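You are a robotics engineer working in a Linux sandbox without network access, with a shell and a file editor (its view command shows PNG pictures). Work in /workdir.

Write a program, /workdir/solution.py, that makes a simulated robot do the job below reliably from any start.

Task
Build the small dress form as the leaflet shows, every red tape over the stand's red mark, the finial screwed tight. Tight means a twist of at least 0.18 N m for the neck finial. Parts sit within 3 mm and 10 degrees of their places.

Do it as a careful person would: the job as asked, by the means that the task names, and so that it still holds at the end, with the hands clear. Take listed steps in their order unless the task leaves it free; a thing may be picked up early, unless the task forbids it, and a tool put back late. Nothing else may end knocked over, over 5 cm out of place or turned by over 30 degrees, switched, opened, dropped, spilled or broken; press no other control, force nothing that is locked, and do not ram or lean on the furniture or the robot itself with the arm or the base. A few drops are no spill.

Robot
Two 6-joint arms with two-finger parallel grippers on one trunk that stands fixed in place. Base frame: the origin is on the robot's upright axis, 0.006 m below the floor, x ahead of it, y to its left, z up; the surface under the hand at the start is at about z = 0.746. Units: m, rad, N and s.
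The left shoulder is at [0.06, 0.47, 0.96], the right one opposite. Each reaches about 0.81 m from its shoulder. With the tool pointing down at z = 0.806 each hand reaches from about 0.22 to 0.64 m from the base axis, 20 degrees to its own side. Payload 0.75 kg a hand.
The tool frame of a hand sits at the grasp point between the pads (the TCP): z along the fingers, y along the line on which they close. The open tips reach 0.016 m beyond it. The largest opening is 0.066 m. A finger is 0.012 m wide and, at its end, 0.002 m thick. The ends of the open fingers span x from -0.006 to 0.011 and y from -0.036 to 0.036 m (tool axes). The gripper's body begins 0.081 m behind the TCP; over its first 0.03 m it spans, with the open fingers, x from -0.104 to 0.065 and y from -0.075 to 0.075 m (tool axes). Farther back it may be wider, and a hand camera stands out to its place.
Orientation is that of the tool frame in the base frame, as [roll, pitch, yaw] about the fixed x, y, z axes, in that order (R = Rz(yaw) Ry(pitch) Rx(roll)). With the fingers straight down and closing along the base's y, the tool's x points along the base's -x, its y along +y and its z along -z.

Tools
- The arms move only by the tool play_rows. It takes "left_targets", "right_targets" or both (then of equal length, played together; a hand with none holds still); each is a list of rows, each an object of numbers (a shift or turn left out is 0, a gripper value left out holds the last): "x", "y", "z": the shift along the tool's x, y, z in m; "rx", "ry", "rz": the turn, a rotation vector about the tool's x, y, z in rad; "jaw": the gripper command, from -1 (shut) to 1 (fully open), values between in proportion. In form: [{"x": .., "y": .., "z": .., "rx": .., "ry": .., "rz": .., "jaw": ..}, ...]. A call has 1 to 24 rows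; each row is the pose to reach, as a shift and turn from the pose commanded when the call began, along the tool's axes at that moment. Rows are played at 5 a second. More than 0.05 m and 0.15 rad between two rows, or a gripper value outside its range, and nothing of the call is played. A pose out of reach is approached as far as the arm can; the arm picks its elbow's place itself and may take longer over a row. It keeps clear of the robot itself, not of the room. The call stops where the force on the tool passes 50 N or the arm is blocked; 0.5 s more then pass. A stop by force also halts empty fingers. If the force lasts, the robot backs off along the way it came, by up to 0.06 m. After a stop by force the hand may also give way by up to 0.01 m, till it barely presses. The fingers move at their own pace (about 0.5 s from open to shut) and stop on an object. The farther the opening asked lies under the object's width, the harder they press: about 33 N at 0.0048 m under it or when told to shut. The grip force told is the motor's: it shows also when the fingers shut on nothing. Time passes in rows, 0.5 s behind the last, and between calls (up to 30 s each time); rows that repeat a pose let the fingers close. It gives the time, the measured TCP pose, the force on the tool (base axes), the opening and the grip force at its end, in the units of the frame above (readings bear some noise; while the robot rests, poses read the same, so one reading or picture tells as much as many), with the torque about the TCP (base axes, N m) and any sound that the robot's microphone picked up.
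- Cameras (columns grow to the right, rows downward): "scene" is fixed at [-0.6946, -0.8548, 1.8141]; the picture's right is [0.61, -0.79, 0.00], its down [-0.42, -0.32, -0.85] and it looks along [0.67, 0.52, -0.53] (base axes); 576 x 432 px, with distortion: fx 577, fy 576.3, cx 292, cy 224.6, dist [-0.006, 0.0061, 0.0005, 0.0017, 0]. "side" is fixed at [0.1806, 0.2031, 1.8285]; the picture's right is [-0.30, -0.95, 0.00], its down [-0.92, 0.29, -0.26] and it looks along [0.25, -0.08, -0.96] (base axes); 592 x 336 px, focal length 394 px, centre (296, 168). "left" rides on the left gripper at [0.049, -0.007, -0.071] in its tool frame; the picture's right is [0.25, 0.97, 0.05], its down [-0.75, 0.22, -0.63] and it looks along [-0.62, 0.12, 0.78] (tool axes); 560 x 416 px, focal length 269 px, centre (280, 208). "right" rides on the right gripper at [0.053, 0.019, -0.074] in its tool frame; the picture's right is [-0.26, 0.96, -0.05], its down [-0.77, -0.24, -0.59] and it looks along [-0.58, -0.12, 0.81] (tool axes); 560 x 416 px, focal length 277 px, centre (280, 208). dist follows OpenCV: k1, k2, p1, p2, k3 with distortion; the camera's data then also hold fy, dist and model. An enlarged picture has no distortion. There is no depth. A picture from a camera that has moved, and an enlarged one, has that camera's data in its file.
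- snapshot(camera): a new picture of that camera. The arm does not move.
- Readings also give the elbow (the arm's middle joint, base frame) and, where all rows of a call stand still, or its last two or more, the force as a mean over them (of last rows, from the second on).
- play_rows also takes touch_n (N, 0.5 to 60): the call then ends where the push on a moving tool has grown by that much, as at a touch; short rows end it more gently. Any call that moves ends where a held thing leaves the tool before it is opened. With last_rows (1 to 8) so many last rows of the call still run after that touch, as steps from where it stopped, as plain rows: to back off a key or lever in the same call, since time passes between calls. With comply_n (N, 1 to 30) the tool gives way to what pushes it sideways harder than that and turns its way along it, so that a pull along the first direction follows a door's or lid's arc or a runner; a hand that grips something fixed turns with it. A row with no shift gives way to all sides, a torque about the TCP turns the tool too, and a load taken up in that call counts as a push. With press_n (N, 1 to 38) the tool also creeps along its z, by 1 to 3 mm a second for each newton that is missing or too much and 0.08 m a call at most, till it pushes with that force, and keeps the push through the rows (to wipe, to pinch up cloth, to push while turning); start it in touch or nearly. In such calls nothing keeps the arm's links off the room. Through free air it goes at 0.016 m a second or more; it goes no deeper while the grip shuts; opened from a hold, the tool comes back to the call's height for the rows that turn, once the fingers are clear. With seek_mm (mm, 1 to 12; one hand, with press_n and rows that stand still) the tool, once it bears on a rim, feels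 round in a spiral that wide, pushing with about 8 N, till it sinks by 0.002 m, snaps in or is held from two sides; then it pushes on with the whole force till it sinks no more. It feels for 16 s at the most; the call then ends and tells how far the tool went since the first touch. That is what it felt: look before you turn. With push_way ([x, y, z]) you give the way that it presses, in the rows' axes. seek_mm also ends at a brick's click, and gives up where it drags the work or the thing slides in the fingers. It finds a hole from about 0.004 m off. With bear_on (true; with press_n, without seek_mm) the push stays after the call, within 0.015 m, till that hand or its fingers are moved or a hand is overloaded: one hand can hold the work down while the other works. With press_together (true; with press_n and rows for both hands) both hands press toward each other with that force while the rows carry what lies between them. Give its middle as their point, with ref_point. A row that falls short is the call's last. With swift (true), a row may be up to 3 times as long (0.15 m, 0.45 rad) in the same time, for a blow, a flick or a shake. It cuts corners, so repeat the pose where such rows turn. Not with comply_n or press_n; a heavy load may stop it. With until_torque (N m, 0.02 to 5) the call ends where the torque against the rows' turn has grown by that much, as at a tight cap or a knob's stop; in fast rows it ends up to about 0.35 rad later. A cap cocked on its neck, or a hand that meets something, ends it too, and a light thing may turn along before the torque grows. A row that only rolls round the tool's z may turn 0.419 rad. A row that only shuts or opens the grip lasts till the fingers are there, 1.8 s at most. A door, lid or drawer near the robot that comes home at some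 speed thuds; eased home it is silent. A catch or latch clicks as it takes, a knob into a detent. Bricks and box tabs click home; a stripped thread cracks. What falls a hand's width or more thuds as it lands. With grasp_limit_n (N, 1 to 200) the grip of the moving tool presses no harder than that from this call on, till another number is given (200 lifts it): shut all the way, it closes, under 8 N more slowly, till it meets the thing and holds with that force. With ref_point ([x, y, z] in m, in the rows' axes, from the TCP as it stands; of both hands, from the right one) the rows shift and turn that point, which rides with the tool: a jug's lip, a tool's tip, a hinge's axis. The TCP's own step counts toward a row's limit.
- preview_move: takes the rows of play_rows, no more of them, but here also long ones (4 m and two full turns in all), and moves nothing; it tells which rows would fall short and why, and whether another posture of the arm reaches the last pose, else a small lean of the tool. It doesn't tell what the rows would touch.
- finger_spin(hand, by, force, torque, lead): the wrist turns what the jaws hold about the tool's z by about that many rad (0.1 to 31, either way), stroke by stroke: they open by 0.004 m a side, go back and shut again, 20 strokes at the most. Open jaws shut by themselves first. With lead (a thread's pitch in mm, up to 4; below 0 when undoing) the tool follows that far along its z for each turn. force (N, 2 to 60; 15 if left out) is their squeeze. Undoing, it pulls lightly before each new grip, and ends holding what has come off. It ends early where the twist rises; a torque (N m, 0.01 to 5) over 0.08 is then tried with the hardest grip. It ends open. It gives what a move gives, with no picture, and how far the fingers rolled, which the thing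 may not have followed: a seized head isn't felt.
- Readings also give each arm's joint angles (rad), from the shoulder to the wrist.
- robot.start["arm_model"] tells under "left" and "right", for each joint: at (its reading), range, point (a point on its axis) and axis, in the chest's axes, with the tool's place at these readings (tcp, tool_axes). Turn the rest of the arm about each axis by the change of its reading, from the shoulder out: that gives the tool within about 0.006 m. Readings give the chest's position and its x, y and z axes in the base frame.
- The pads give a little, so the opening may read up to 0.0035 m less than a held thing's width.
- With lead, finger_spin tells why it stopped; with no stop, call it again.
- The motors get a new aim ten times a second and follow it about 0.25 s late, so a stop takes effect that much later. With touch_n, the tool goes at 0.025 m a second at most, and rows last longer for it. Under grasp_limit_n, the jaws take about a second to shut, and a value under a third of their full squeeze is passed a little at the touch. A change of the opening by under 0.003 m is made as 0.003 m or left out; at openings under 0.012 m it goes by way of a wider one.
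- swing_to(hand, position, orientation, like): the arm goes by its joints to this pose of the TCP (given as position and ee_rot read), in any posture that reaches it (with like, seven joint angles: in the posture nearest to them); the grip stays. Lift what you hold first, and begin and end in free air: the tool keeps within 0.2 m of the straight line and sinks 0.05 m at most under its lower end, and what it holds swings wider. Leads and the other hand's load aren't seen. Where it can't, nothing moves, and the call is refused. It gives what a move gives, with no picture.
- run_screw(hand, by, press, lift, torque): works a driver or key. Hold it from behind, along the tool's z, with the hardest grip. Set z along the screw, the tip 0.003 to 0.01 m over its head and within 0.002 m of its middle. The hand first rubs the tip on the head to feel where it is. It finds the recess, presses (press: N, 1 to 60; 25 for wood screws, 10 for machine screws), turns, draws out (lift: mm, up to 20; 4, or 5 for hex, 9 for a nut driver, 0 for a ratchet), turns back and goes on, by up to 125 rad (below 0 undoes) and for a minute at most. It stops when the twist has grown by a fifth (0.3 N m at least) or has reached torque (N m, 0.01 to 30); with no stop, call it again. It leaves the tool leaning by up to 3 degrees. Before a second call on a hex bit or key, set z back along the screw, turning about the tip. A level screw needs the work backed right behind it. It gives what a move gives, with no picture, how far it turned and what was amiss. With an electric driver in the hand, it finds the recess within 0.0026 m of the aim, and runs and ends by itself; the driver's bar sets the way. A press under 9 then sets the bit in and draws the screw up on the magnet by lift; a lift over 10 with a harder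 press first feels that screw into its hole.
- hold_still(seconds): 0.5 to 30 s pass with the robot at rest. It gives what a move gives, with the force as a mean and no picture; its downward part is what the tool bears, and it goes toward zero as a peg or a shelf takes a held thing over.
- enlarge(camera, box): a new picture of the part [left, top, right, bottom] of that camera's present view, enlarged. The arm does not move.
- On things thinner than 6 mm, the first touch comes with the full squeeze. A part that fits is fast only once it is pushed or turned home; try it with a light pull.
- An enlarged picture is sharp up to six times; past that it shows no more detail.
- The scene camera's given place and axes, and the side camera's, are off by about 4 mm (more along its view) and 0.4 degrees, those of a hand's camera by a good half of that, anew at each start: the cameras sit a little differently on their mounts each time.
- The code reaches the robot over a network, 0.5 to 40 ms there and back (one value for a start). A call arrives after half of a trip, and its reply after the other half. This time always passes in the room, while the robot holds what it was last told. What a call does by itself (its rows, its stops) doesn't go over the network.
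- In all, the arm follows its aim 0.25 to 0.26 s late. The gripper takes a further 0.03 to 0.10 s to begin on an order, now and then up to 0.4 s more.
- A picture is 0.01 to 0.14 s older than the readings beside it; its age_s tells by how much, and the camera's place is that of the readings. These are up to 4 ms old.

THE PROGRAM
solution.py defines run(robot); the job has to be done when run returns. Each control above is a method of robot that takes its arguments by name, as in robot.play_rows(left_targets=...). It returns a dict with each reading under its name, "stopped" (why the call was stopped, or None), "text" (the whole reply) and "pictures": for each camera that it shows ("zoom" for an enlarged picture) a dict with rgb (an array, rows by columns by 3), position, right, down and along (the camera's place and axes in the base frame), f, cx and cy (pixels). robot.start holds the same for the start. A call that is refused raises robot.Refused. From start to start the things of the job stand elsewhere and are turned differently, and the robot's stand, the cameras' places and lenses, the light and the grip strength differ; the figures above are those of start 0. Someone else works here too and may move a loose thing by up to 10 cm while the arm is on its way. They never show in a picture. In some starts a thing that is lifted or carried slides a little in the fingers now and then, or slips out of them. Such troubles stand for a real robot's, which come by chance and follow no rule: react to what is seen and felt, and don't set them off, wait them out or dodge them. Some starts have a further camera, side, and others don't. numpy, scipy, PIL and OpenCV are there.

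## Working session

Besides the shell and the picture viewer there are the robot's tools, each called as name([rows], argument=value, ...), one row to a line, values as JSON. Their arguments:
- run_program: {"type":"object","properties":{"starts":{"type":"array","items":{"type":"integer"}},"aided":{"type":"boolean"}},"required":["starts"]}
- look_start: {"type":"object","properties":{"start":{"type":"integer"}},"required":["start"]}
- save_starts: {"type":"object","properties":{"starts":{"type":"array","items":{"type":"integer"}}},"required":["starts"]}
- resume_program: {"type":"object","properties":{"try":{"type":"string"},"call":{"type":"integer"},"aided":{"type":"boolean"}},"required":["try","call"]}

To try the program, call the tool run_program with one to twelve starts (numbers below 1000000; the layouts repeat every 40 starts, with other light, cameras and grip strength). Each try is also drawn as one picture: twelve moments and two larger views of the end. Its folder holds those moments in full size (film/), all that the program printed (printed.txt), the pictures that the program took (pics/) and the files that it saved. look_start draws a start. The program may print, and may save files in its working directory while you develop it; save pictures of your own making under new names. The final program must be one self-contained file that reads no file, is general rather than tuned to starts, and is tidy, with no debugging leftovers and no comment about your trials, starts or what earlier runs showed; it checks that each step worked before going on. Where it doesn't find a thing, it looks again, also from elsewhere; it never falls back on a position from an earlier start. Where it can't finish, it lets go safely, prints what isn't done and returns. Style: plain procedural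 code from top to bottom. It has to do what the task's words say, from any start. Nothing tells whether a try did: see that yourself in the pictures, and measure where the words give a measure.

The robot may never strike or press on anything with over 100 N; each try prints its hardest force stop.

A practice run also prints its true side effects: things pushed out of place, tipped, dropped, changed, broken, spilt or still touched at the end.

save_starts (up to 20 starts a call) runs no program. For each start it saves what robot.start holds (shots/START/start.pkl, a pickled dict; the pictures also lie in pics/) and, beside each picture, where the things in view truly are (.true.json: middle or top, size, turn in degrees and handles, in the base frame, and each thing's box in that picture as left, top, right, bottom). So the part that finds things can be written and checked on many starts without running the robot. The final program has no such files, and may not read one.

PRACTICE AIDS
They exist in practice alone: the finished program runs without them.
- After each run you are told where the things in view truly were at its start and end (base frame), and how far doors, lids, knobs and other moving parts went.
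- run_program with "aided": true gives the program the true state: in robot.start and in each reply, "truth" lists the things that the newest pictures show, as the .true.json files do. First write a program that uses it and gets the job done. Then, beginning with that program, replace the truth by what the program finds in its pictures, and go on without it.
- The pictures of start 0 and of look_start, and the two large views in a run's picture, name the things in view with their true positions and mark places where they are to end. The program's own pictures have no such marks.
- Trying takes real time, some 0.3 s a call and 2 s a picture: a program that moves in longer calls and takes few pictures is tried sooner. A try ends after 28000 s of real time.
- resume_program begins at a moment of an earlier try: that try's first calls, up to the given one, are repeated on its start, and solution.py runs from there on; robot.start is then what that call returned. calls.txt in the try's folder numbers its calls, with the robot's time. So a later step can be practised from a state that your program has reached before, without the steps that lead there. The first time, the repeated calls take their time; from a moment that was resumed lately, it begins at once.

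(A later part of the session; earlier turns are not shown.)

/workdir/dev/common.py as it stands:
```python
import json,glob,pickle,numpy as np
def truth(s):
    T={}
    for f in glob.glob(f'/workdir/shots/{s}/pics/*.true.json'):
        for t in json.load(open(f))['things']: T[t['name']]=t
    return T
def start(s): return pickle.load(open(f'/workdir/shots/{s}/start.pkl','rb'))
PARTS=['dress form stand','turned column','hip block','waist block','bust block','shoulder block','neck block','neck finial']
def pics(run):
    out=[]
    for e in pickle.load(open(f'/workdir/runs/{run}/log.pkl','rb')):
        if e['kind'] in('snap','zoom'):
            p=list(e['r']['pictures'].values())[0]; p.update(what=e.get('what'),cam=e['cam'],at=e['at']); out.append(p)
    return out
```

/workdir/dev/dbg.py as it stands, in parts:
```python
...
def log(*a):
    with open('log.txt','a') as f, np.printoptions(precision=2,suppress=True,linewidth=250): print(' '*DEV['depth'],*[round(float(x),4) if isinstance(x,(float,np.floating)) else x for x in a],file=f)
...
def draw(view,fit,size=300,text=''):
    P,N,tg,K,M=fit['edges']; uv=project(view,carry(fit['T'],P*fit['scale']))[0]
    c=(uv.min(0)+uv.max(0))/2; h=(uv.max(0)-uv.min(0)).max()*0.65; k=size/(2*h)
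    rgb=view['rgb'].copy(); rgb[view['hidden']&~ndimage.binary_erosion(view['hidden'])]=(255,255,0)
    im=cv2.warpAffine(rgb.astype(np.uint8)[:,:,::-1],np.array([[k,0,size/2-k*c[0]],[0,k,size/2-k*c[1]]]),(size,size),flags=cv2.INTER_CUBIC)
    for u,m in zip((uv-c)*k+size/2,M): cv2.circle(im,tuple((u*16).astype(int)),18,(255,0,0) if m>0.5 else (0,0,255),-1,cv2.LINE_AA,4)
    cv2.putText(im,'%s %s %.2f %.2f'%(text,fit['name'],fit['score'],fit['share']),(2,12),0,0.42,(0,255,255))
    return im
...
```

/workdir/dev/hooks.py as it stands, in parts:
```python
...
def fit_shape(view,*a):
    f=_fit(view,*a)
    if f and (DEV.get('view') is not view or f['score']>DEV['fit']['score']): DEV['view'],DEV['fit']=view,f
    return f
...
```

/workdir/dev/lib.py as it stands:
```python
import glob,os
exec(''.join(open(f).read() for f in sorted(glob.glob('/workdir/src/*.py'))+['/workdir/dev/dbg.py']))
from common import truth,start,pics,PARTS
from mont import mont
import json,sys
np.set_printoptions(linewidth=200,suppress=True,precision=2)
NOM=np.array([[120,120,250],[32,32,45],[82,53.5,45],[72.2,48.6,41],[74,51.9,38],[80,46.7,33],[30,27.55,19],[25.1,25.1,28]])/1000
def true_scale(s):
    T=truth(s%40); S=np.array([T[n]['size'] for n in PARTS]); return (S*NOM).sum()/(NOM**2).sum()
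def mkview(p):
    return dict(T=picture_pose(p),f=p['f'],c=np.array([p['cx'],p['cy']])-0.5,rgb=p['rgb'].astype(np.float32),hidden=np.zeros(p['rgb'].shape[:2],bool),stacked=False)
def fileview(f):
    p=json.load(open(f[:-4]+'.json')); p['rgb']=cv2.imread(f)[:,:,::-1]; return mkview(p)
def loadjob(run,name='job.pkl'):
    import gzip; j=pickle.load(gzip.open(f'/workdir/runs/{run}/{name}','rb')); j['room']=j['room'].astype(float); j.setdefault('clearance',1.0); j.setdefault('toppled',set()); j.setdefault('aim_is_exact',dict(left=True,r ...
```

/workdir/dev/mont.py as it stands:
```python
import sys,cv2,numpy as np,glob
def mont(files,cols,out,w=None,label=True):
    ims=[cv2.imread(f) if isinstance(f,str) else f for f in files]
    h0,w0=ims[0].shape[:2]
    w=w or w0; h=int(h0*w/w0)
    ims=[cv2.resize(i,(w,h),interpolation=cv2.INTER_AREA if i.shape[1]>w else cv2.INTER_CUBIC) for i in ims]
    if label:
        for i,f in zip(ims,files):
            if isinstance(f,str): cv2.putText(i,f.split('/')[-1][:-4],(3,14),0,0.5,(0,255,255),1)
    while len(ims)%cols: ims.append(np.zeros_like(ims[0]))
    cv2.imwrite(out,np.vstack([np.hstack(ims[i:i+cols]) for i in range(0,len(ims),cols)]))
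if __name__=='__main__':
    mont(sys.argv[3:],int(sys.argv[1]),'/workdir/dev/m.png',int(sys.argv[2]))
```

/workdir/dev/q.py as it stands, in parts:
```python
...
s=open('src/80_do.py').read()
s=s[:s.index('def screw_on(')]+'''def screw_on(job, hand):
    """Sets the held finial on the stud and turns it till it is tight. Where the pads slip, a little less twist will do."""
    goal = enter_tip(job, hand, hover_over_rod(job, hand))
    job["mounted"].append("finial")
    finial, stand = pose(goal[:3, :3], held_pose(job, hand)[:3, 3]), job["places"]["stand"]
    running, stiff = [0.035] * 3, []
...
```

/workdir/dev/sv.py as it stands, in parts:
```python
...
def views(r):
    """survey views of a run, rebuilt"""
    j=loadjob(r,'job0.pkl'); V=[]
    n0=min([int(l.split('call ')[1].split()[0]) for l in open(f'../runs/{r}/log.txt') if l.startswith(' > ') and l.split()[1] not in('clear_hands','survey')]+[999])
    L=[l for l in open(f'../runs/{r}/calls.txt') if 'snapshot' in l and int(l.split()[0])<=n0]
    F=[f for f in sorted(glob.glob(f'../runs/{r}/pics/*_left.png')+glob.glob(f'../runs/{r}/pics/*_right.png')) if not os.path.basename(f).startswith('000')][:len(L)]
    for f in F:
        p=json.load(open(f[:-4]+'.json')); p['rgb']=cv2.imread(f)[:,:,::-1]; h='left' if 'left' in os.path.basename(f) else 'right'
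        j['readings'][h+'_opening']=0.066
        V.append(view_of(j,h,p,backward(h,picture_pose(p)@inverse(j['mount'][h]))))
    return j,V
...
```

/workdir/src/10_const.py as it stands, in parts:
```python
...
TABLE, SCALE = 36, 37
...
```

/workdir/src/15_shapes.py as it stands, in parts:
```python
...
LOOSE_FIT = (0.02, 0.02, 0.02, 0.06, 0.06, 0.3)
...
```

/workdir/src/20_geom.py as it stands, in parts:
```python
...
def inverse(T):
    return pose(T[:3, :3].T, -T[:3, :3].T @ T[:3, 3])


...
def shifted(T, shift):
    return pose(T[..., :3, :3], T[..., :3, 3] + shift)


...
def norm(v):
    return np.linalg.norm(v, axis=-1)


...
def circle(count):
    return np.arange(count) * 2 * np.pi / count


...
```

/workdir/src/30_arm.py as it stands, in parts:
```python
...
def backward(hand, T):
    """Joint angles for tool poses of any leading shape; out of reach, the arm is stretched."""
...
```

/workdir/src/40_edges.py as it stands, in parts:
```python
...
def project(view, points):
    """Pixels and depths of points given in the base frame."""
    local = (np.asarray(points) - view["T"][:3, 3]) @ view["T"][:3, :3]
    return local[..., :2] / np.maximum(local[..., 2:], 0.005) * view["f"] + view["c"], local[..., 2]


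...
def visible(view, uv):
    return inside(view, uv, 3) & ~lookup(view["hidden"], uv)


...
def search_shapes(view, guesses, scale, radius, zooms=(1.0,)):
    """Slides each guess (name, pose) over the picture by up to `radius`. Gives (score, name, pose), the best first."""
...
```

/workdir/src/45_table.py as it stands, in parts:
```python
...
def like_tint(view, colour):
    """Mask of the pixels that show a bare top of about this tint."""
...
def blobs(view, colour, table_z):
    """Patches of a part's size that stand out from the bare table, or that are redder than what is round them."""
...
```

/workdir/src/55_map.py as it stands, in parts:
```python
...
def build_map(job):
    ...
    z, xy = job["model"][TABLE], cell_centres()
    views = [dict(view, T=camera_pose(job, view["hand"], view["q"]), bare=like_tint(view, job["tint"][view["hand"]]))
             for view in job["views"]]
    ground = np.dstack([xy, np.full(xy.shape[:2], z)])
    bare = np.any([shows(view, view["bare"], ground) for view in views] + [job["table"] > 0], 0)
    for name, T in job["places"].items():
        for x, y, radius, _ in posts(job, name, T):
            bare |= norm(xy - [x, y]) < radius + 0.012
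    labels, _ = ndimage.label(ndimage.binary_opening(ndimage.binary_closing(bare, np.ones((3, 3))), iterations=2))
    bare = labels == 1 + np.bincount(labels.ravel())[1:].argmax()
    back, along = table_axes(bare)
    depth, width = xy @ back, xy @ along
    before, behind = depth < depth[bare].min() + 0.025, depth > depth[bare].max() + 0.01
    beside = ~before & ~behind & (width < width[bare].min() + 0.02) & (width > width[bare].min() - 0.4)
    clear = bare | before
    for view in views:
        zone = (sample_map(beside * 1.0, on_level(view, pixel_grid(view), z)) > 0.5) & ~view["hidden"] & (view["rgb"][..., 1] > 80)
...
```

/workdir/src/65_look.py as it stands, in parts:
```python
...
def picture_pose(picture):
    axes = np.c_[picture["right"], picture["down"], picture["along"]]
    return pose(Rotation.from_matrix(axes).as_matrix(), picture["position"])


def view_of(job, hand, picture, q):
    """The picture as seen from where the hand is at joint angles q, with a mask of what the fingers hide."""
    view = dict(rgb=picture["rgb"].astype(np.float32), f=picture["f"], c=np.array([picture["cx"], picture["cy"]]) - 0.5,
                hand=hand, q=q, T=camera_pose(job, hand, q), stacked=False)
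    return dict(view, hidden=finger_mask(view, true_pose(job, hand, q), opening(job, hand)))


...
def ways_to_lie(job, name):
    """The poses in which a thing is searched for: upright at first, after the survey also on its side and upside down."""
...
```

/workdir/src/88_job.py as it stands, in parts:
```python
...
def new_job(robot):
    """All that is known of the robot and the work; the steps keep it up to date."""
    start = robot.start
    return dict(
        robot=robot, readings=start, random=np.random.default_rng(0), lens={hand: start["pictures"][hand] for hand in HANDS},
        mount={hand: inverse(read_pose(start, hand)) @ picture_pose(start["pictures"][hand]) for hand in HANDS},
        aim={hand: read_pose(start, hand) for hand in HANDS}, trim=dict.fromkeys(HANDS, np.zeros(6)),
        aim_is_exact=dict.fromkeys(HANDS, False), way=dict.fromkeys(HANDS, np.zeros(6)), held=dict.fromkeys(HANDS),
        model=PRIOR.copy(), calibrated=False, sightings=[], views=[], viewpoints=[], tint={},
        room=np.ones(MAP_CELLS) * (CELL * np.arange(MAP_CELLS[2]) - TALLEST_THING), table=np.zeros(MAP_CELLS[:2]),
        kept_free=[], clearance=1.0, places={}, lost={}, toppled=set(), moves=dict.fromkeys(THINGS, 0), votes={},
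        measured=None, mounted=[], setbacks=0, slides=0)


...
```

View /tmp/a.png

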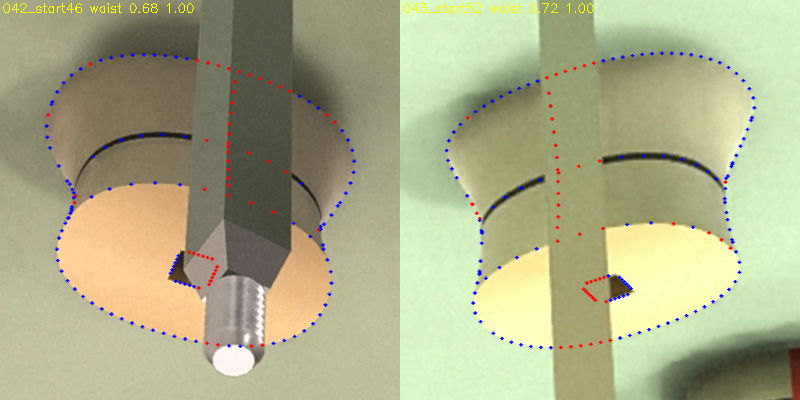

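View /tmp/b.png

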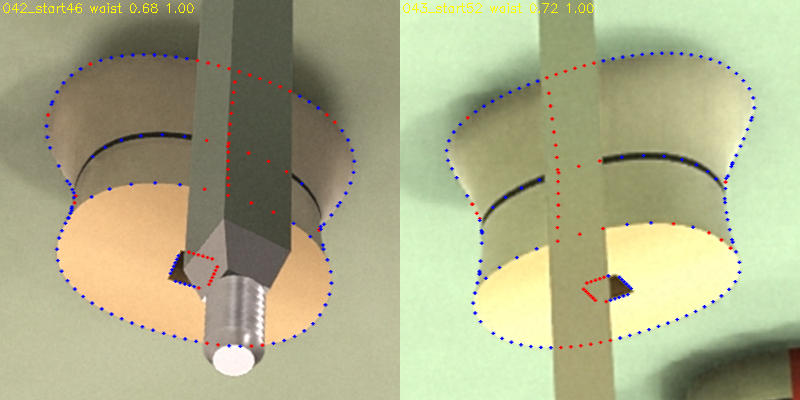

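```bash
cd /workdir/dev && cat > miss.py <<'E'
from lib import *
r,name=sys.argv[1:3]; P=np.array(eval(sys.argv[3])); j=loadjob(r); I=[]
print({n:(T[:3,3]*1000).round() for n,T in j['places'].items()},j['tint'])
F=[f for f in sorted(glob.glob(f'../runs/{r}/pics/*_left.png')+glob.glob(f'../runs/{r}/pics/*_right.png')) if not os.path.basename(f).startswith('000')]
for f in F:
    p=json.load(open(f[:-4]+'.json')); p['rgb']=cv2.imread(f)[:,:,::-1]; h='left' if 'left' in os.path.basename(f) else 'right'
    j['readings'][h+'_opening']=0.066
    v=view_of(j,h,p,backward(h,picture_pose(p)@inverse(j['mount'][h]))); uv,d=project(v,P)
    if d<0.02 or not visible(v,uv): continue
    m=like_tint(v,j['tint'][h]); im=v['rgb'][:,:,::-1].astype(np.uint8).copy(); e=m^ndimage.binary_erosion(m); im[e]=(0,0,255)
    B=blobs(v,j['tint'][h],j['model'][TABLE])
    for b in B: cv2.circle(im,b['uv'].tolist(),int(b['size']),(255,0,0),1)
    print(os.path.basename(f),[(b['place'].round(3)*1000,round(float(b['radius']),3)) for b in B if norm(b['place']-P)<0.04])
    im=cv2.warpAffine(im,np.array([[1.3,0,110-1.3*uv[0]],[0,1.3,110-1.3*uv[1]]]),(220,220)); cv2.putText(im,os.path.basename(f),(2,12),0,0.45,(0,255,255)); I.append(im)
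I=I[:18]; I+=[I[0]*0]*(-len(I)%6); cv2.imwrite(sys.argv[4],np.vstack([np.hstack(I[i:i+6]) for i in range(0,len(I),6)]))
E
python3 miss.py 044_start63 waist "[0.149,-0.323,0.769]" /tmp/a.png; python3 miss.py 044_start66 neck "[0.479,0.031,0.751]" /tmp/b.png
```

```text
{'column': array([ 256., -109.,  744.]), 'stand': array([ 364., -231.,  744.]), 'shoulder': array([ 301., -357.,  744.]), 'bust': array([351.,  89., 744.]), 'neck': array([345., -79., 744.]), 'hip': array([560.,   7., 744.]), 'finial': array([597.,  60., 744.])} {'left': array([-0.15, -0.21]), 'right': array([-0.15, -0.25])}
049_left.png []
063_left.png []
126_right.png []
254_right.png []
{'bust': array([548.,  16., 742.]), 'shoulder': array([332., 282., 742.]), 'hip': array([ 389., -299.,  742.]), 'waist': array([372., 143., 742.]), 'stand': array([332.,  22., 742.]), 'column': array([250., 245., 742.]), 'finial': array([537., -77., 742.])} {'left': array([-0.11, -0.33]), 'right': array([ 0.01, -0.35])}
026_left.png [(array([476.,  32., 758.]), 0.016)]
037_left.png [(array([477.,  33., 758.]), 0.013)]
051_left.png [(array([478.,  30., 758.]), 0.015)]
061_left.png [(array([475.,  29., 758.]), 0.014)]
106_right.png [(array([476.,  19., 758.]), 0.013)]
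113_right.png [(array([478.,  22., 758.]), 0.013)]
124_right.png [(array([474.,  23., 758.]), 0.013)]
156_right.png [(array([477.,  20., 758.]), 0.013)]
166_left.png [(array([475.,  41., 758.]), 0.014)]
177_right.png [(array([467.,  12., 758.]), 0.012)]
185_left.png [(array([469.,  41., 758.]), 0.012)]
204_right.png [(array([442.,  18., 758.]), 0.018)]
236_left.png [(array([476.,  33., 758.]), 0.011)]
266_left.png [(array([476.,  42., 758.]), 0.012)]
283_right.png [(array([486.,  13., 758.]), 0.013)]
300_right.png [(array([476.,  14., 758.]), 0.013)]
307_right.png []
317_left.png [(array([480.,  30., 758.]), 0.013)]
```

View /tmp/a.png

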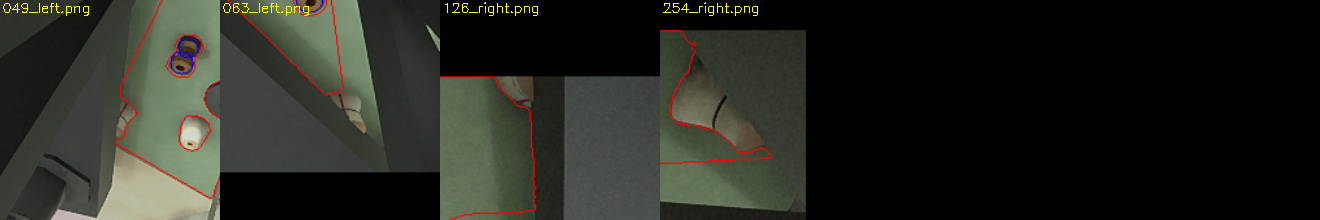

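View /tmp/b.png

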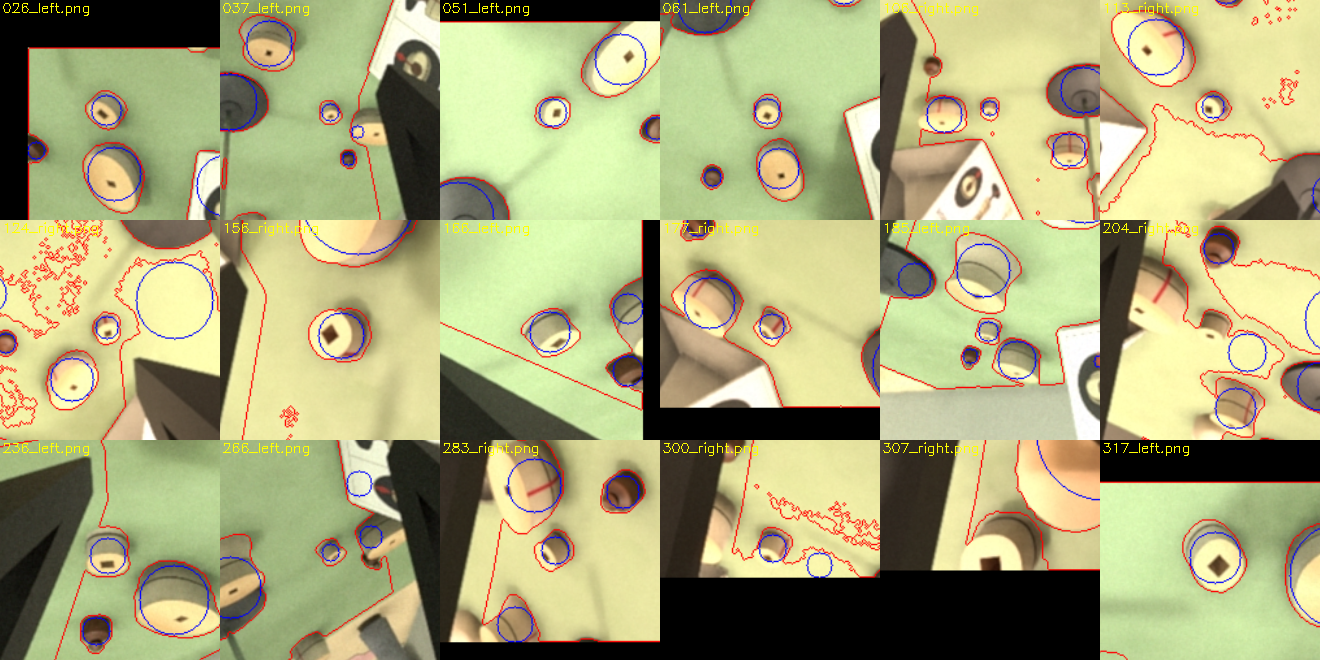

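```bash
cd /workdir/dev && cat > miss2.py <<'E'
from lib import *
r,name=sys.argv[1:3]; P=np.array(eval(sys.argv[3])); j=loadjob(r); I=[]; print(j['model'][SCALE],true_scale(int(r.split('start')[1])),[(s['name'],round(float(s['score']),2),round(float(s['misfit']),1)) for s in j['sightings']])
F=sorted(glob.glob(f'../runs/{r}/pics/*.png'))[4:]
for f in F:
    if 'zoom' not in f: h='left' if 'left' in os.path.basename(f) else 'right'; continue
    p=json.load(open(f[:-4]+'.json')); p['rgb']=cv2.imread(f)[:,:,::-1]
    j['readings'][h+'_opening']=0.066
    v=view_of(j,h,p,backward(h,picture_pose(p)@inverse(j['mount'][h]))); uv,d=project(v,P)
    if d<0.02 or norm(uv-np.array(v['rgb'].shape[1::-1])/2)>80: continue
    G=[(name,T) for T in shifted(ways_to_lie(dict(j,calibrated=False),name),np.r_[P[:2],j['model'][TABLE]])]; sc=j['model'][SCALE]
    fits=[fit_shape(v,n,T,sc,LOOSE_FIT,2.5) for _,n,T in search_shapes(v,G,sc,0.02,(0.96,1,1.04))[:5]]
    fit=max(filter(None,fits),key=lambda f:f['score']); I.append(draw(v,fit,220,os.path.basename(f)[:3]+h[0]))
I=I[:18]; I+=[I[0]*0]*(-len(I)%6); cv2.imwrite(sys.argv[4],np.vstack([np.hstack(I[i:i+6]) for i in range(0,len(I),6)]))
E
python3 miss2.py 044_start66 neck "[0.479,0.028,0.751]" /tmp/b.png; python3 - <<'E'
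from lib import *
j=loadjob('044_start63'); print(j['model'].reshape(-1)[:36].reshape(6,6)*1000, j['readings']['chest position'],j['readings']['chest axes']); print([(s['name'],s['hand'][0],round(float(s['score']),2),round(float(s['misfit']),1)) for s in j['sightings']])
print([(s,n[:5],t['centre'][:2]) for s in range(40) for n,t in truth(s).items() if n in PARTS and t['centre'][0]<0.225])
E
```

```text
0.9408365356131716 0.9406510740775293 [('shoulder', 0.93, 0.6), ('column', 0.94, 0.6), ('stand', 0.95, 0.4), ('waist', 0.85, 0.4), ('shoulder', 0.83, 0.4), ('column', 0.95, 0.5), ('finial', 0.99, 0.8), ('stand', 0.87, 0.2), ('bust', 0.75, 0.2), ('waist', 0.95, 0.3), ('shoulder', 0.78, 0.5), ('column', 0.91, 0.4), ('finial', 0.97, 0.4), ('hip', 0.86, 0.5), ('bust', 0.78, 0.2), ('finial', 0.97, 0.3), ('shoulder', 0.79, 0.5), ('column', 0.94, 0.7), ('finial', 0.97, 0.4), ('stand', 0.91, 0.5), ('finial', 0.94, 0.5), ('finial', 0.93, 0.4), ('hip', 0.81, 0.4)]
[[ -4.3  -11.65  -3.14  42.93  43.59  30.73]
 [  0.27   0.83   3.45   3.87  -2.1   -0.35]
 [  7.25   0.    -8.45 -20.91   2.23   1.08]
 [ 12.97  12.06  -1.58 -74.57  10.37  -1.4 ]
 [ -0.75  -0.16   1.     3.38  -3.21  -0.11]
 [ -7.25  -0.     8.57 -19.76 -13.63   3.24]] [-0.0145, 0.0319, 0.9594] [[0.9999, 0.0006, 0.0168], [0.0, 0.9993, -0.0368], [-0.0168, 0.0368, 0.9992]]
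[('hip', 'l', 0.94, 1.2), ('bust', 'l', 0.91, 1.5), ('stand', 'l', 0.82, 1.5), ('hip', 'l', 0.93, 1.7), ('column', 'l', 0.98, 1.0), ('column', 'l', 0.98, 1.0), ('neck', 'l', 0.83, 0.8), ('hip', 'l', 0.96, 1.6), ('bust', 'l', 0.9, 0.5), ('finial', 'l', 0.94, 1.5), ('column', 'l', 0.97, 1.2), ('stand', 'l', 0.77, 1.1), ('bust', 'l', 0.95, 1.4), ('hip', 'l', 0.92, 0.8), ('neck', 'l', 0.88, 0.6), ('finial', 'l', 0.93, 1.2), ('bust', 'l', 0.94, 2.5), ('shoulder', 'r', 0.91, 1.4), ('shoulder', 'r', 0.92, 1.4), ('shoulder', 'r', 0.93, 3.5), ('hip', 'r', 0.91, 2.0), ('neck', 'r', 0.88, 1.5), ('column', 'r', 0.97, 1.4), ('stand', 'r', 0.87, 7.4), ('hip', 'r', 0.92, 2.0), ('shoulder', 'r', 0.93, 3.2), ('column', 'r', 0.92, 1.3), ('neck', 'r', 0.94, 1.4), ('bust', 'r', 0.91, 2.5), ('hip', 'r', 0.93, 1.9), ('column', 'r', 0.7, 7.3), ('shoulder', 'r', 0.94, 1.7)]
[(10, 'turne', [0.192, 0.107]), (10, 'neck ', [0.207, 0.221]), (11, 'bust ', [0.22, -0.299]), (11, 'neck ', [0.201, 0.013]), (13, 'turne', [0.194, 0.27]), (31, 'neck ', [0.224, -0.261])]
```

View /tmp/b.png

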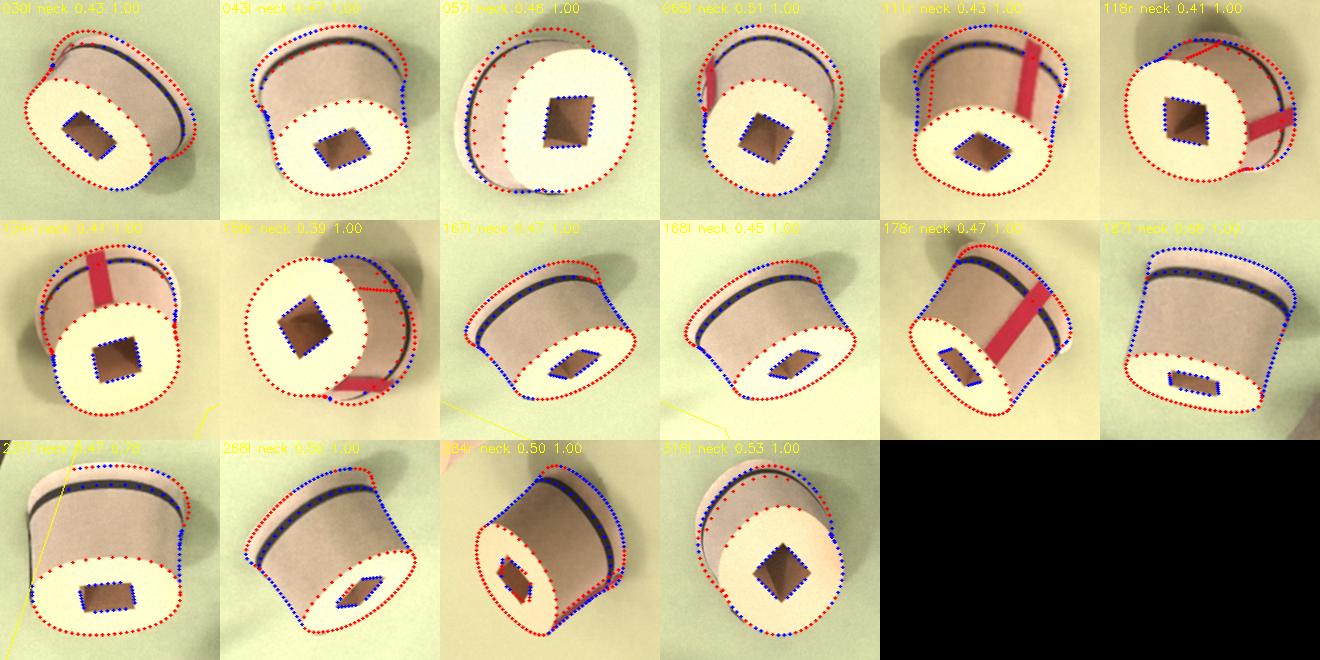

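```bash
cd /workdir/dev && python3 - <<'E'
from lib import *
print({n:t['centre'] for n,t in truth(23).items()})
for s in range(40):
    a=start(s); 
    if norm(np.subtract(a['chest position'],[0,0,0.96]))>0.0006: print(s,a['chest position'],a['chest axes'],a['right_position'])
print([(s,[n for n in PARTS if n not in truth(s)]) for s in range(40) if any(n not in truth(s) for n in PARTS)])
im=cv2.imread('../runs/044_start66/pics/178_zoom.png'); print(im.shape); print(im[290:294,200:206,::-1].reshape(-1,3).T); print(im[20:22,20:26,::-1].reshape(-1,3).T)
E
head -12 ../runs/044_start63/calls.txt | cut -c1-200
```

```text
{'dress form stand': [0.519, -0.013, 0.881], 'turned column': [0.359, -0.007, 0.771], 'hip block': [0.456, -0.252, 0.771], 'waist block': [0.497, 0.286, 0.769], 'bust block': [0.283, 0.203, 0.768], 'shoulder block': [0.565, -0.145, 0.765], 'neck block': [0.398, 0.078, 0.758], 'neck finial': [0.475, 0.354, 0.762]}
[]
(416, 560, 3)
[[240 239 241 243 244 241 240 240 243 242 242 241 236 237 239 241 241 241 236 239 238 240 241 241]
 [232 231 232 233 235 232 232 233 234 234 233 231 229 230 231 233 232 232 229 230 231 233 234 234]
 [172 171 172 174 176 173 172 174 176 174 175 172 170 172 173 172 172 171 171 173 173 173 173 172]]
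[[ 61  58  62  72  96 131  60  59  59  59  65  84]
 [ 52  49  51  57  78 110  52  50  49  46  51  68]
 [ 44  39  40  43  58  85  45  42  40  37  38  51]]
1 2.6 s play_rows
2 5.1 s play_rows
3 9.3 s play_rows
4 10.1 s swing_to
5 14.3 s play_rows
6 15.1 s swing_to
7 19.9 s play_rows
8 19.9 s snapshot
9 20.0 s enlarge
10 20.4 s enlarge
11 20.8 s enlarge
12 21.2 s enlarge
```

View /workdir/runs/044_start63/film.png

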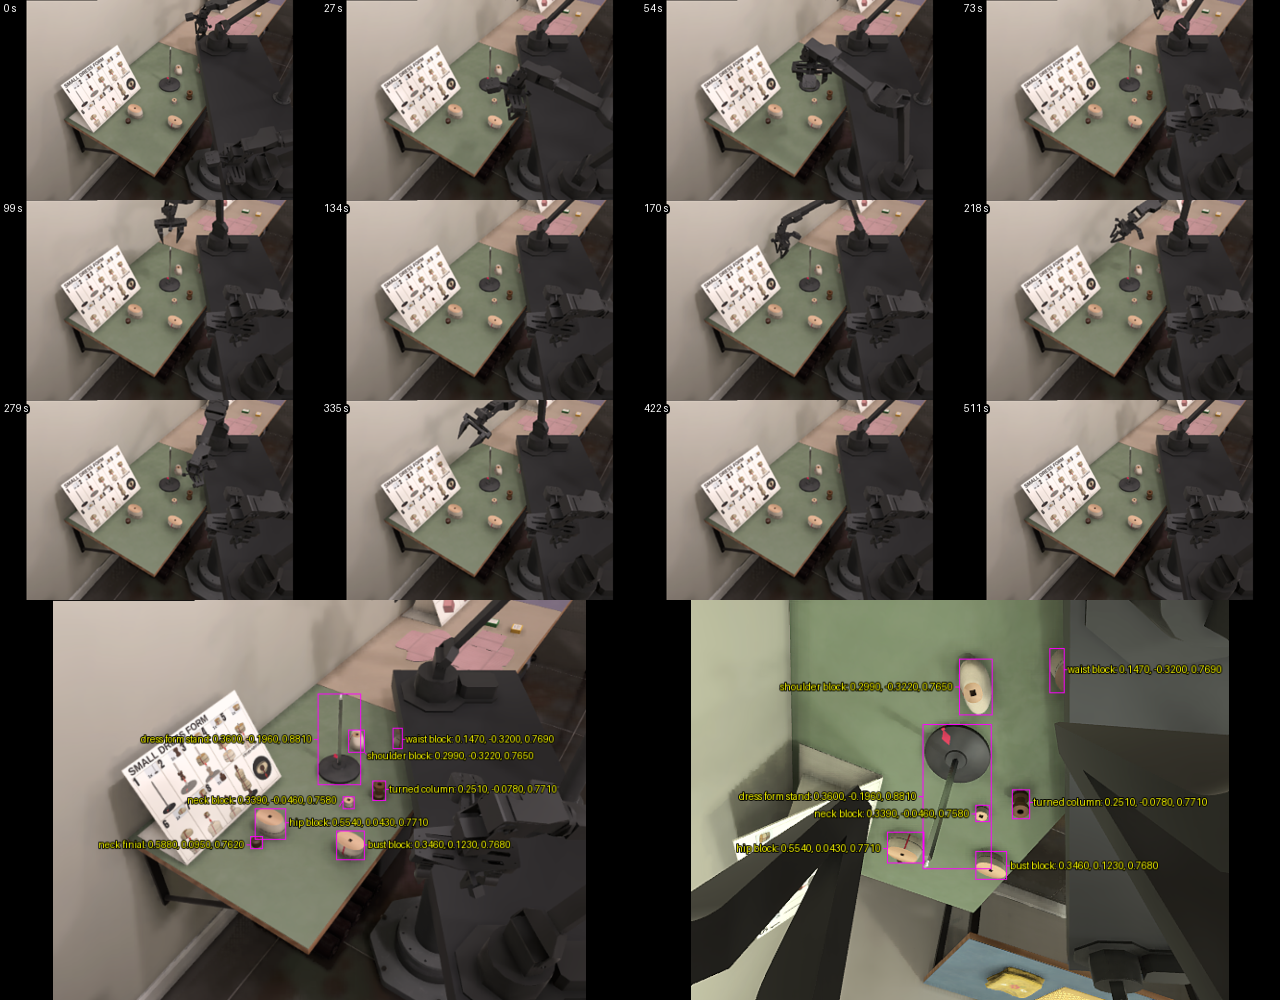

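save_starts(starts=[63,103,143,183])

```text
shots/63: start.pkl, pics/000_scene.true.json, pics/000_right.true.json, pics/000_left.true.json, pics/000_side.true.json
shots/103: start.pkl, pics/000_scene.true.json, pics/000_right.true.json, pics/000_left.true.json, pics/000_side.true.json
shots/143: start.pkl, pics/000_scene.true.json, pics/000_right.true.json, pics/000_left.true.json, pics/000_side.true.json
shots/183: start.pkl, pics/000_scene.true.json, pics/000_right.true.json, pics/000_left.true.json, pics/000_side.true.json
```

```bash
cd /workdir/dev && python3 - <<'E'
from lib import *
for s in (23,63,103,143,183): print(s,start(s)['chest position'],[truth(s).get(n,{}).get('centre') for n in ('dress form stand','waist block')])
E
grep -n -A14 "take .* finial" ../runs/044_start64/log.txt | cut -c1-200 | head -40
```

```text
23 [-0.0001, 0.0001, 0.9598] [[0.519, -0.013, 0.881], [0.497, 0.286, 0.769]]
63 [-0.0111, 0.0245, 0.9597] [[0.36, -0.196, 0.881], [0.149, -0.323, 0.769]]
103 [-0.0, -0.0, 0.96] [[0.519, -0.013, 0.881], [0.497, 0.286, 0.769]]
143 [-0.0113, 0.0243, 0.9594] [[0.36, -0.196, 0.881], [0.149, -0.323, 0.769]]
183 [-0.0113, 0.0242, 0.9596] [[0.36, -0.196, 0.881], [0.149, -0.323, 0.769]]
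149: > take left finial call 453 t 714 cpu 53
150-  look 459 left finial True 0.96 1.0 off [ 0.1 -0.2  0.   0.2 -0.6  2.2] err [5.6 2.  0.5 0.  0. ]
151-  in hand 464 finial 0.98 1.0 opening 0.0515 moved [-0.4 -0.1 -0.3  0.   0.  -0. ] err [5.2 2.1 0.2 0.  0. ]
152-  in hand 467 finial 0.97 1.0 opening 0.0234 moved [-0.1 -0.1 -1.  -0.7  1.  -0.1] err [5.  1.5 0.2 0.  0. ]
153- > set_down left call 467 t 740 cpu 54
154-  STOPOVER [252.    36.   736.51] slant 0.0
155-  in hand 469 finial 0.96 1.0 opening 0.0234 moved [ 0.4 -0.2  0.   0.   0.   0. ] err [6.1 1.8 0.4 0.  1. ]
156-  lower -3 (tip-12) lag 2.6 [ 0.44 -0.76] [-2.6, 4.2, 5.5]
157-  look 476 left finial True 0.97 1.0 off [-0.3  0.5  0.1  0.4 -0.6  1.4] err [6.1 1.7 0.5 0.  0. ]
158- look 482 right stand True 0.97 0.88 off [-0.6  0.5  0.4  0.1 -0.1  0.1] err [6.4 3.4 0.3 0.8 0. ]
159- look 485 right stand True 0.94 0.96 off [ 0.5 -0.3 -0.1  0.   0.  -0.1] err [ 6.8  3.2 -0.2  0.7  0. ]
160- STAND [334.58 -39.68] 122.7006
161: > take right finial call 485 t 785 cpu 57
162-  look 488 right finial True 0.99 1.0 off [-0.3  0.1  0.1  0.1  0.4 -2.1] err [5.8 1.8 0.7 0.  0. ]
163-  in hand 493 finial 0.94 1.0 opening 0.0515 moved [-0.1  0.3 -0.2  0.   0.  -0. ] err [5.7 2.  0.4 0.  0. ]
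164-  in hand 496 finial 0.98 1.0 opening 0.0237 moved [-1.2 -1.2 -1.7 -1.2  0.5  0.3] err [ 6.3  2.4 -0.2  0.   0. ]
165- > screw_on right call 496 t 805 cpu 58
166-  look 499 left stand True 0.98 0.89 off [-0.  -2.3  0.   0.  -0.   0.1] err [6.6 1.1 0.2 0.8 0. ]
167-  in hand 500 finial 0.98 1.0 opening 0.0237 moved [-0.2 -0.1 -0.4  0.1  0.   0. ] err [6.8 2.7 0.9 0.  0. ]
168-  look 501 right neck True 0.84 0.47 off [   0.3   -0.8    2.9   -1.8   -0.  -177.9] err [   7.     2.5    3.1 -177.2    0. ]
169-  in hand 504 finial 0.95 1.0 opening 0.0237 moved [-0.1  0.3  0.3 -0.   0.  -0. ] err [7.2 2.6 0.6 0.  0. ]
170-  AT TIP finial right true miss [ 0.01 -0.99] yaw -0.0
171-  lower 1 (tip-8) lag 5.0 [1.15 1.17] [4.2, 7.1, 5.4]
172-  STROKE 513 2.99 above 8.9 free 0.035 felt [0] 0.0237 z 21.1 [0.331, -0.042, 0.999] -44.0 122.0
173-  ODD 515 play_rows {'heard': 'thud'}
174-  look 518 right finial False 0.71 1.0 missing True
175- SETBACK 521 the finial is not where it should be
```

```bash
cd /workdir && cat > /tmp/st.py <<'E'
import re,glob,numpy as np
num=lambda s:[float(x) for x in re.findall(r'-?\d+\.?\d*',s)]
for f in sorted(glob.glob('runs/04[1234]_start*/log.txt')):
    t=open(f).read()
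    for part in t.split('> screw_on')[1:]:
        n=re.search(r'neck True (\S+) (\S+) off \[(.*?)\] err \[(.*?)\]',part); s=re.search(r'STROKE \d+ \S+ above (\S+) .*\[0\.\d+, -?0\.\d+, (\S+)\]',part)
        if not s: continue
        last=re.findall(r'STROKE .*\[0\.\d+, -?0\.\d+, (\S+)\]',part)[-1]
        L=re.findall(r'\(tip-8\) lag (\S+) .*, (\S+)\]',part.split('STROKE')[0])
        h=re.findall(r'in hand .* err \[(.*?)\]',part.split('STROKE')[0])[-1]
        print(f[5:16],'off z',n and num(n[3])[2],'neck-fin err',n and (np.array(num(n[4])[:3])-num(h)[:3]).round(1),'lags',[a for a,b in L],'above',s[1],'true',round(1000*(float(s[2])-float(last))))
E
python3 /tmp/st.py; sed -n 175,186p runs/044_start64/log.txt | cut -c1-200
```

```text
041_start41 off z None neck-fin err None lags ['6.0', '8.3', '8.3', '5.6'] above 7.4 true 6
041_start83 off z None neck-fin err None lags ['4.8'] above 6.0 true 5
042_start13 off z 1.4 neck-fin err [-1.4  0.   0.7] lags ['3.9'] above 5.8 true 5
042_start42 off z -0.3 neck-fin err [-0.2  0.5 -0.9] lags ['6.7', '6.6', '6.3', '8.1', '6.2'] above 7.0 true 6
042_start48 off z 2.8 neck-fin err [-0.2 -1.1  2.4] lags ['5.3'] above 9.1 true 0
042_start48 off z None neck-fin err None lags ['5.4'] above 6.4 true 5
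042_start50 off z -0.1 neck-fin err [ 0.2  0.1 -0.5] lags ['6.1', '6.4', '6.2', '8.7', '8.8', '8.6', '8.5', '8.2', '6.4'] above 7.2 true 6
042_start53 off z -0.6 neck-fin err [ 0.5 -0.2 -0.1] lags ['6.4', '8.4', '6.6'] above 6.7 true 6
042_start65 off z 0.3 neck-fin err [ 0.1 -0.5  0.1] lags ['4.2'] above 5.2 true 6
042_start76 off z 0.4 neck-fin err [1.1 0.  0.7] lags ['4.6'] above 5.5 true 6
042_start77 off z 0.6 neck-fin err [-0.3  0.6  0.2] lags ['6.1', '7.9', '6.2'] above 7.8 true 6
042_start80 off z 0.4 neck-fin err [-0.4 -0.4  0.6] lags ['6.9', '7.5', '4.8'] above 6.6 true 5
042_start89 off z 1.4 neck-fin err [ 1.2 -1.2  0.7] lags ['3.0'] above 5.8 true 5
043_start44 off z 0.4 neck-fin err [-0.1  0.9  0.2] lags ['4.7'] above 6.6 true 7
043_start46 off z 2.7 neck-fin err [ 0.3 -0.1  2.2] lags ['2.0'] above 6.0 true 5
043_start47 off z 0.6 neck-fin err [0.5 1.3 0.1] lags ['7.2', '7.7', '4.4'] above 6.1 true 5
043_start51 off z 0.5 neck-fin err [ 0.1 -0.6  0.5] lags ['3.9'] above 4.8 true 5
043_start52 off z None neck-fin err None lags ['4.5'] above 5.4 true 5
043_start54 off z None neck-fin err None lags ['4.5'] above 6.1 true 5
043_start55 off z 0.4 neck-fin err [-1.3  0.1 -0.2] lags ['4.7'] above 6.0 true 5
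043_start56 off z -0.0 neck-fin err [ 0.2  0.7 -0.6] lags ['5.1'] above 6.4 true 6
043_start57 off z None neck-fin err None lags ['8.0', '8.3', '5.4'] above 7.0 true 6
043_start59 off z 0.3 neck-fin err [ 0.1 -0.3 -0.5] lags ['4.8'] above 5.6 true 5
043_start60 off z 0.5 neck-fin err [-0.5  0.1  0.2] lags ['5.7', '7.3', '5.7'] above 6.6 true 6
043_start61 off z 0.5 neck-fin err [0.2 0.9 0.5] lags ['5.3'] above 7.2 true 6
044_start47 off z None neck-fin err None lags ['4.8'] above 6.0 true 5
044_start51 off z 1.2 neck-fin err [-0.5 -0.4  0.7] lags ['3.1'] above 4.7 true 5
044_start60 off z 0.2 neck-fin err [ 0.8  0.3 -0.2] lags ['5.8', '7.1', '5.8', '7.6', '7.7', '5.9'] above 6.4 true 6
044_start62 off z -0.5 neck-fin err [ 0.5  0.2 -0.3] lags ['6.5', '8.4', '6.5'] above 6.4 true 6
044_start64 off z 2.9 neck-fin err [-0.2 -0.1  2.5] lags ['5.0'] above 8.9 true 0
044_start67 off z 0.3 neck-fin err [-0.2  0.1  0. ] lags ['6.2', '8.1', '6.1'] above 7.7 true 7
044_start68 off z 0.3 neck-fin err [-0.7  0.  -0.7] lags ['4.9'] above 6.0 true 5
044_start69 off z 0.4 neck-fin err [-0.4  0.2 -0.4] lags ['6.1', '7.9', '6.1'] above 7.6 true 6
044_start70 off z 0.3 neck-fin err [ 0.5 -0.7  0.3] lags ['5.1'] above 6.1 true 6
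044_start71 off z 0.3 neck-fin err [ 0.1  1.3 -0.1] lags ['5.3'] above 6.8 true 6
 SETBACK 521 the finial is not where it should be
 > find finial call 521 t 843 cpu 59
  TOPPLED 529 finial 0.9 1.0 tilt 90.5811 up [-1.    0.   -0.01] mid [454.85 -18.01 750.88] [0.448, -0.023, 0.749] 86
 SETBACK 529 the finial cannot be brought to the rod
 SETBACK 529 the finial cannot be brought to the rod
 SETBACK 529 the finial cannot be brought to the rod
 SETBACK 529 the finial cannot be brought to the rod
 SETBACK 529 the finial cannot be brought to the rod
 SETBACK 529 the finial cannot be brought to the rod
 SETBACK 529 the finial cannot be brought to the rod
 SETBACK 529 the finial cannot be brought to the rod
 SETBACK 529 the finial cannot be brought to the rod
```

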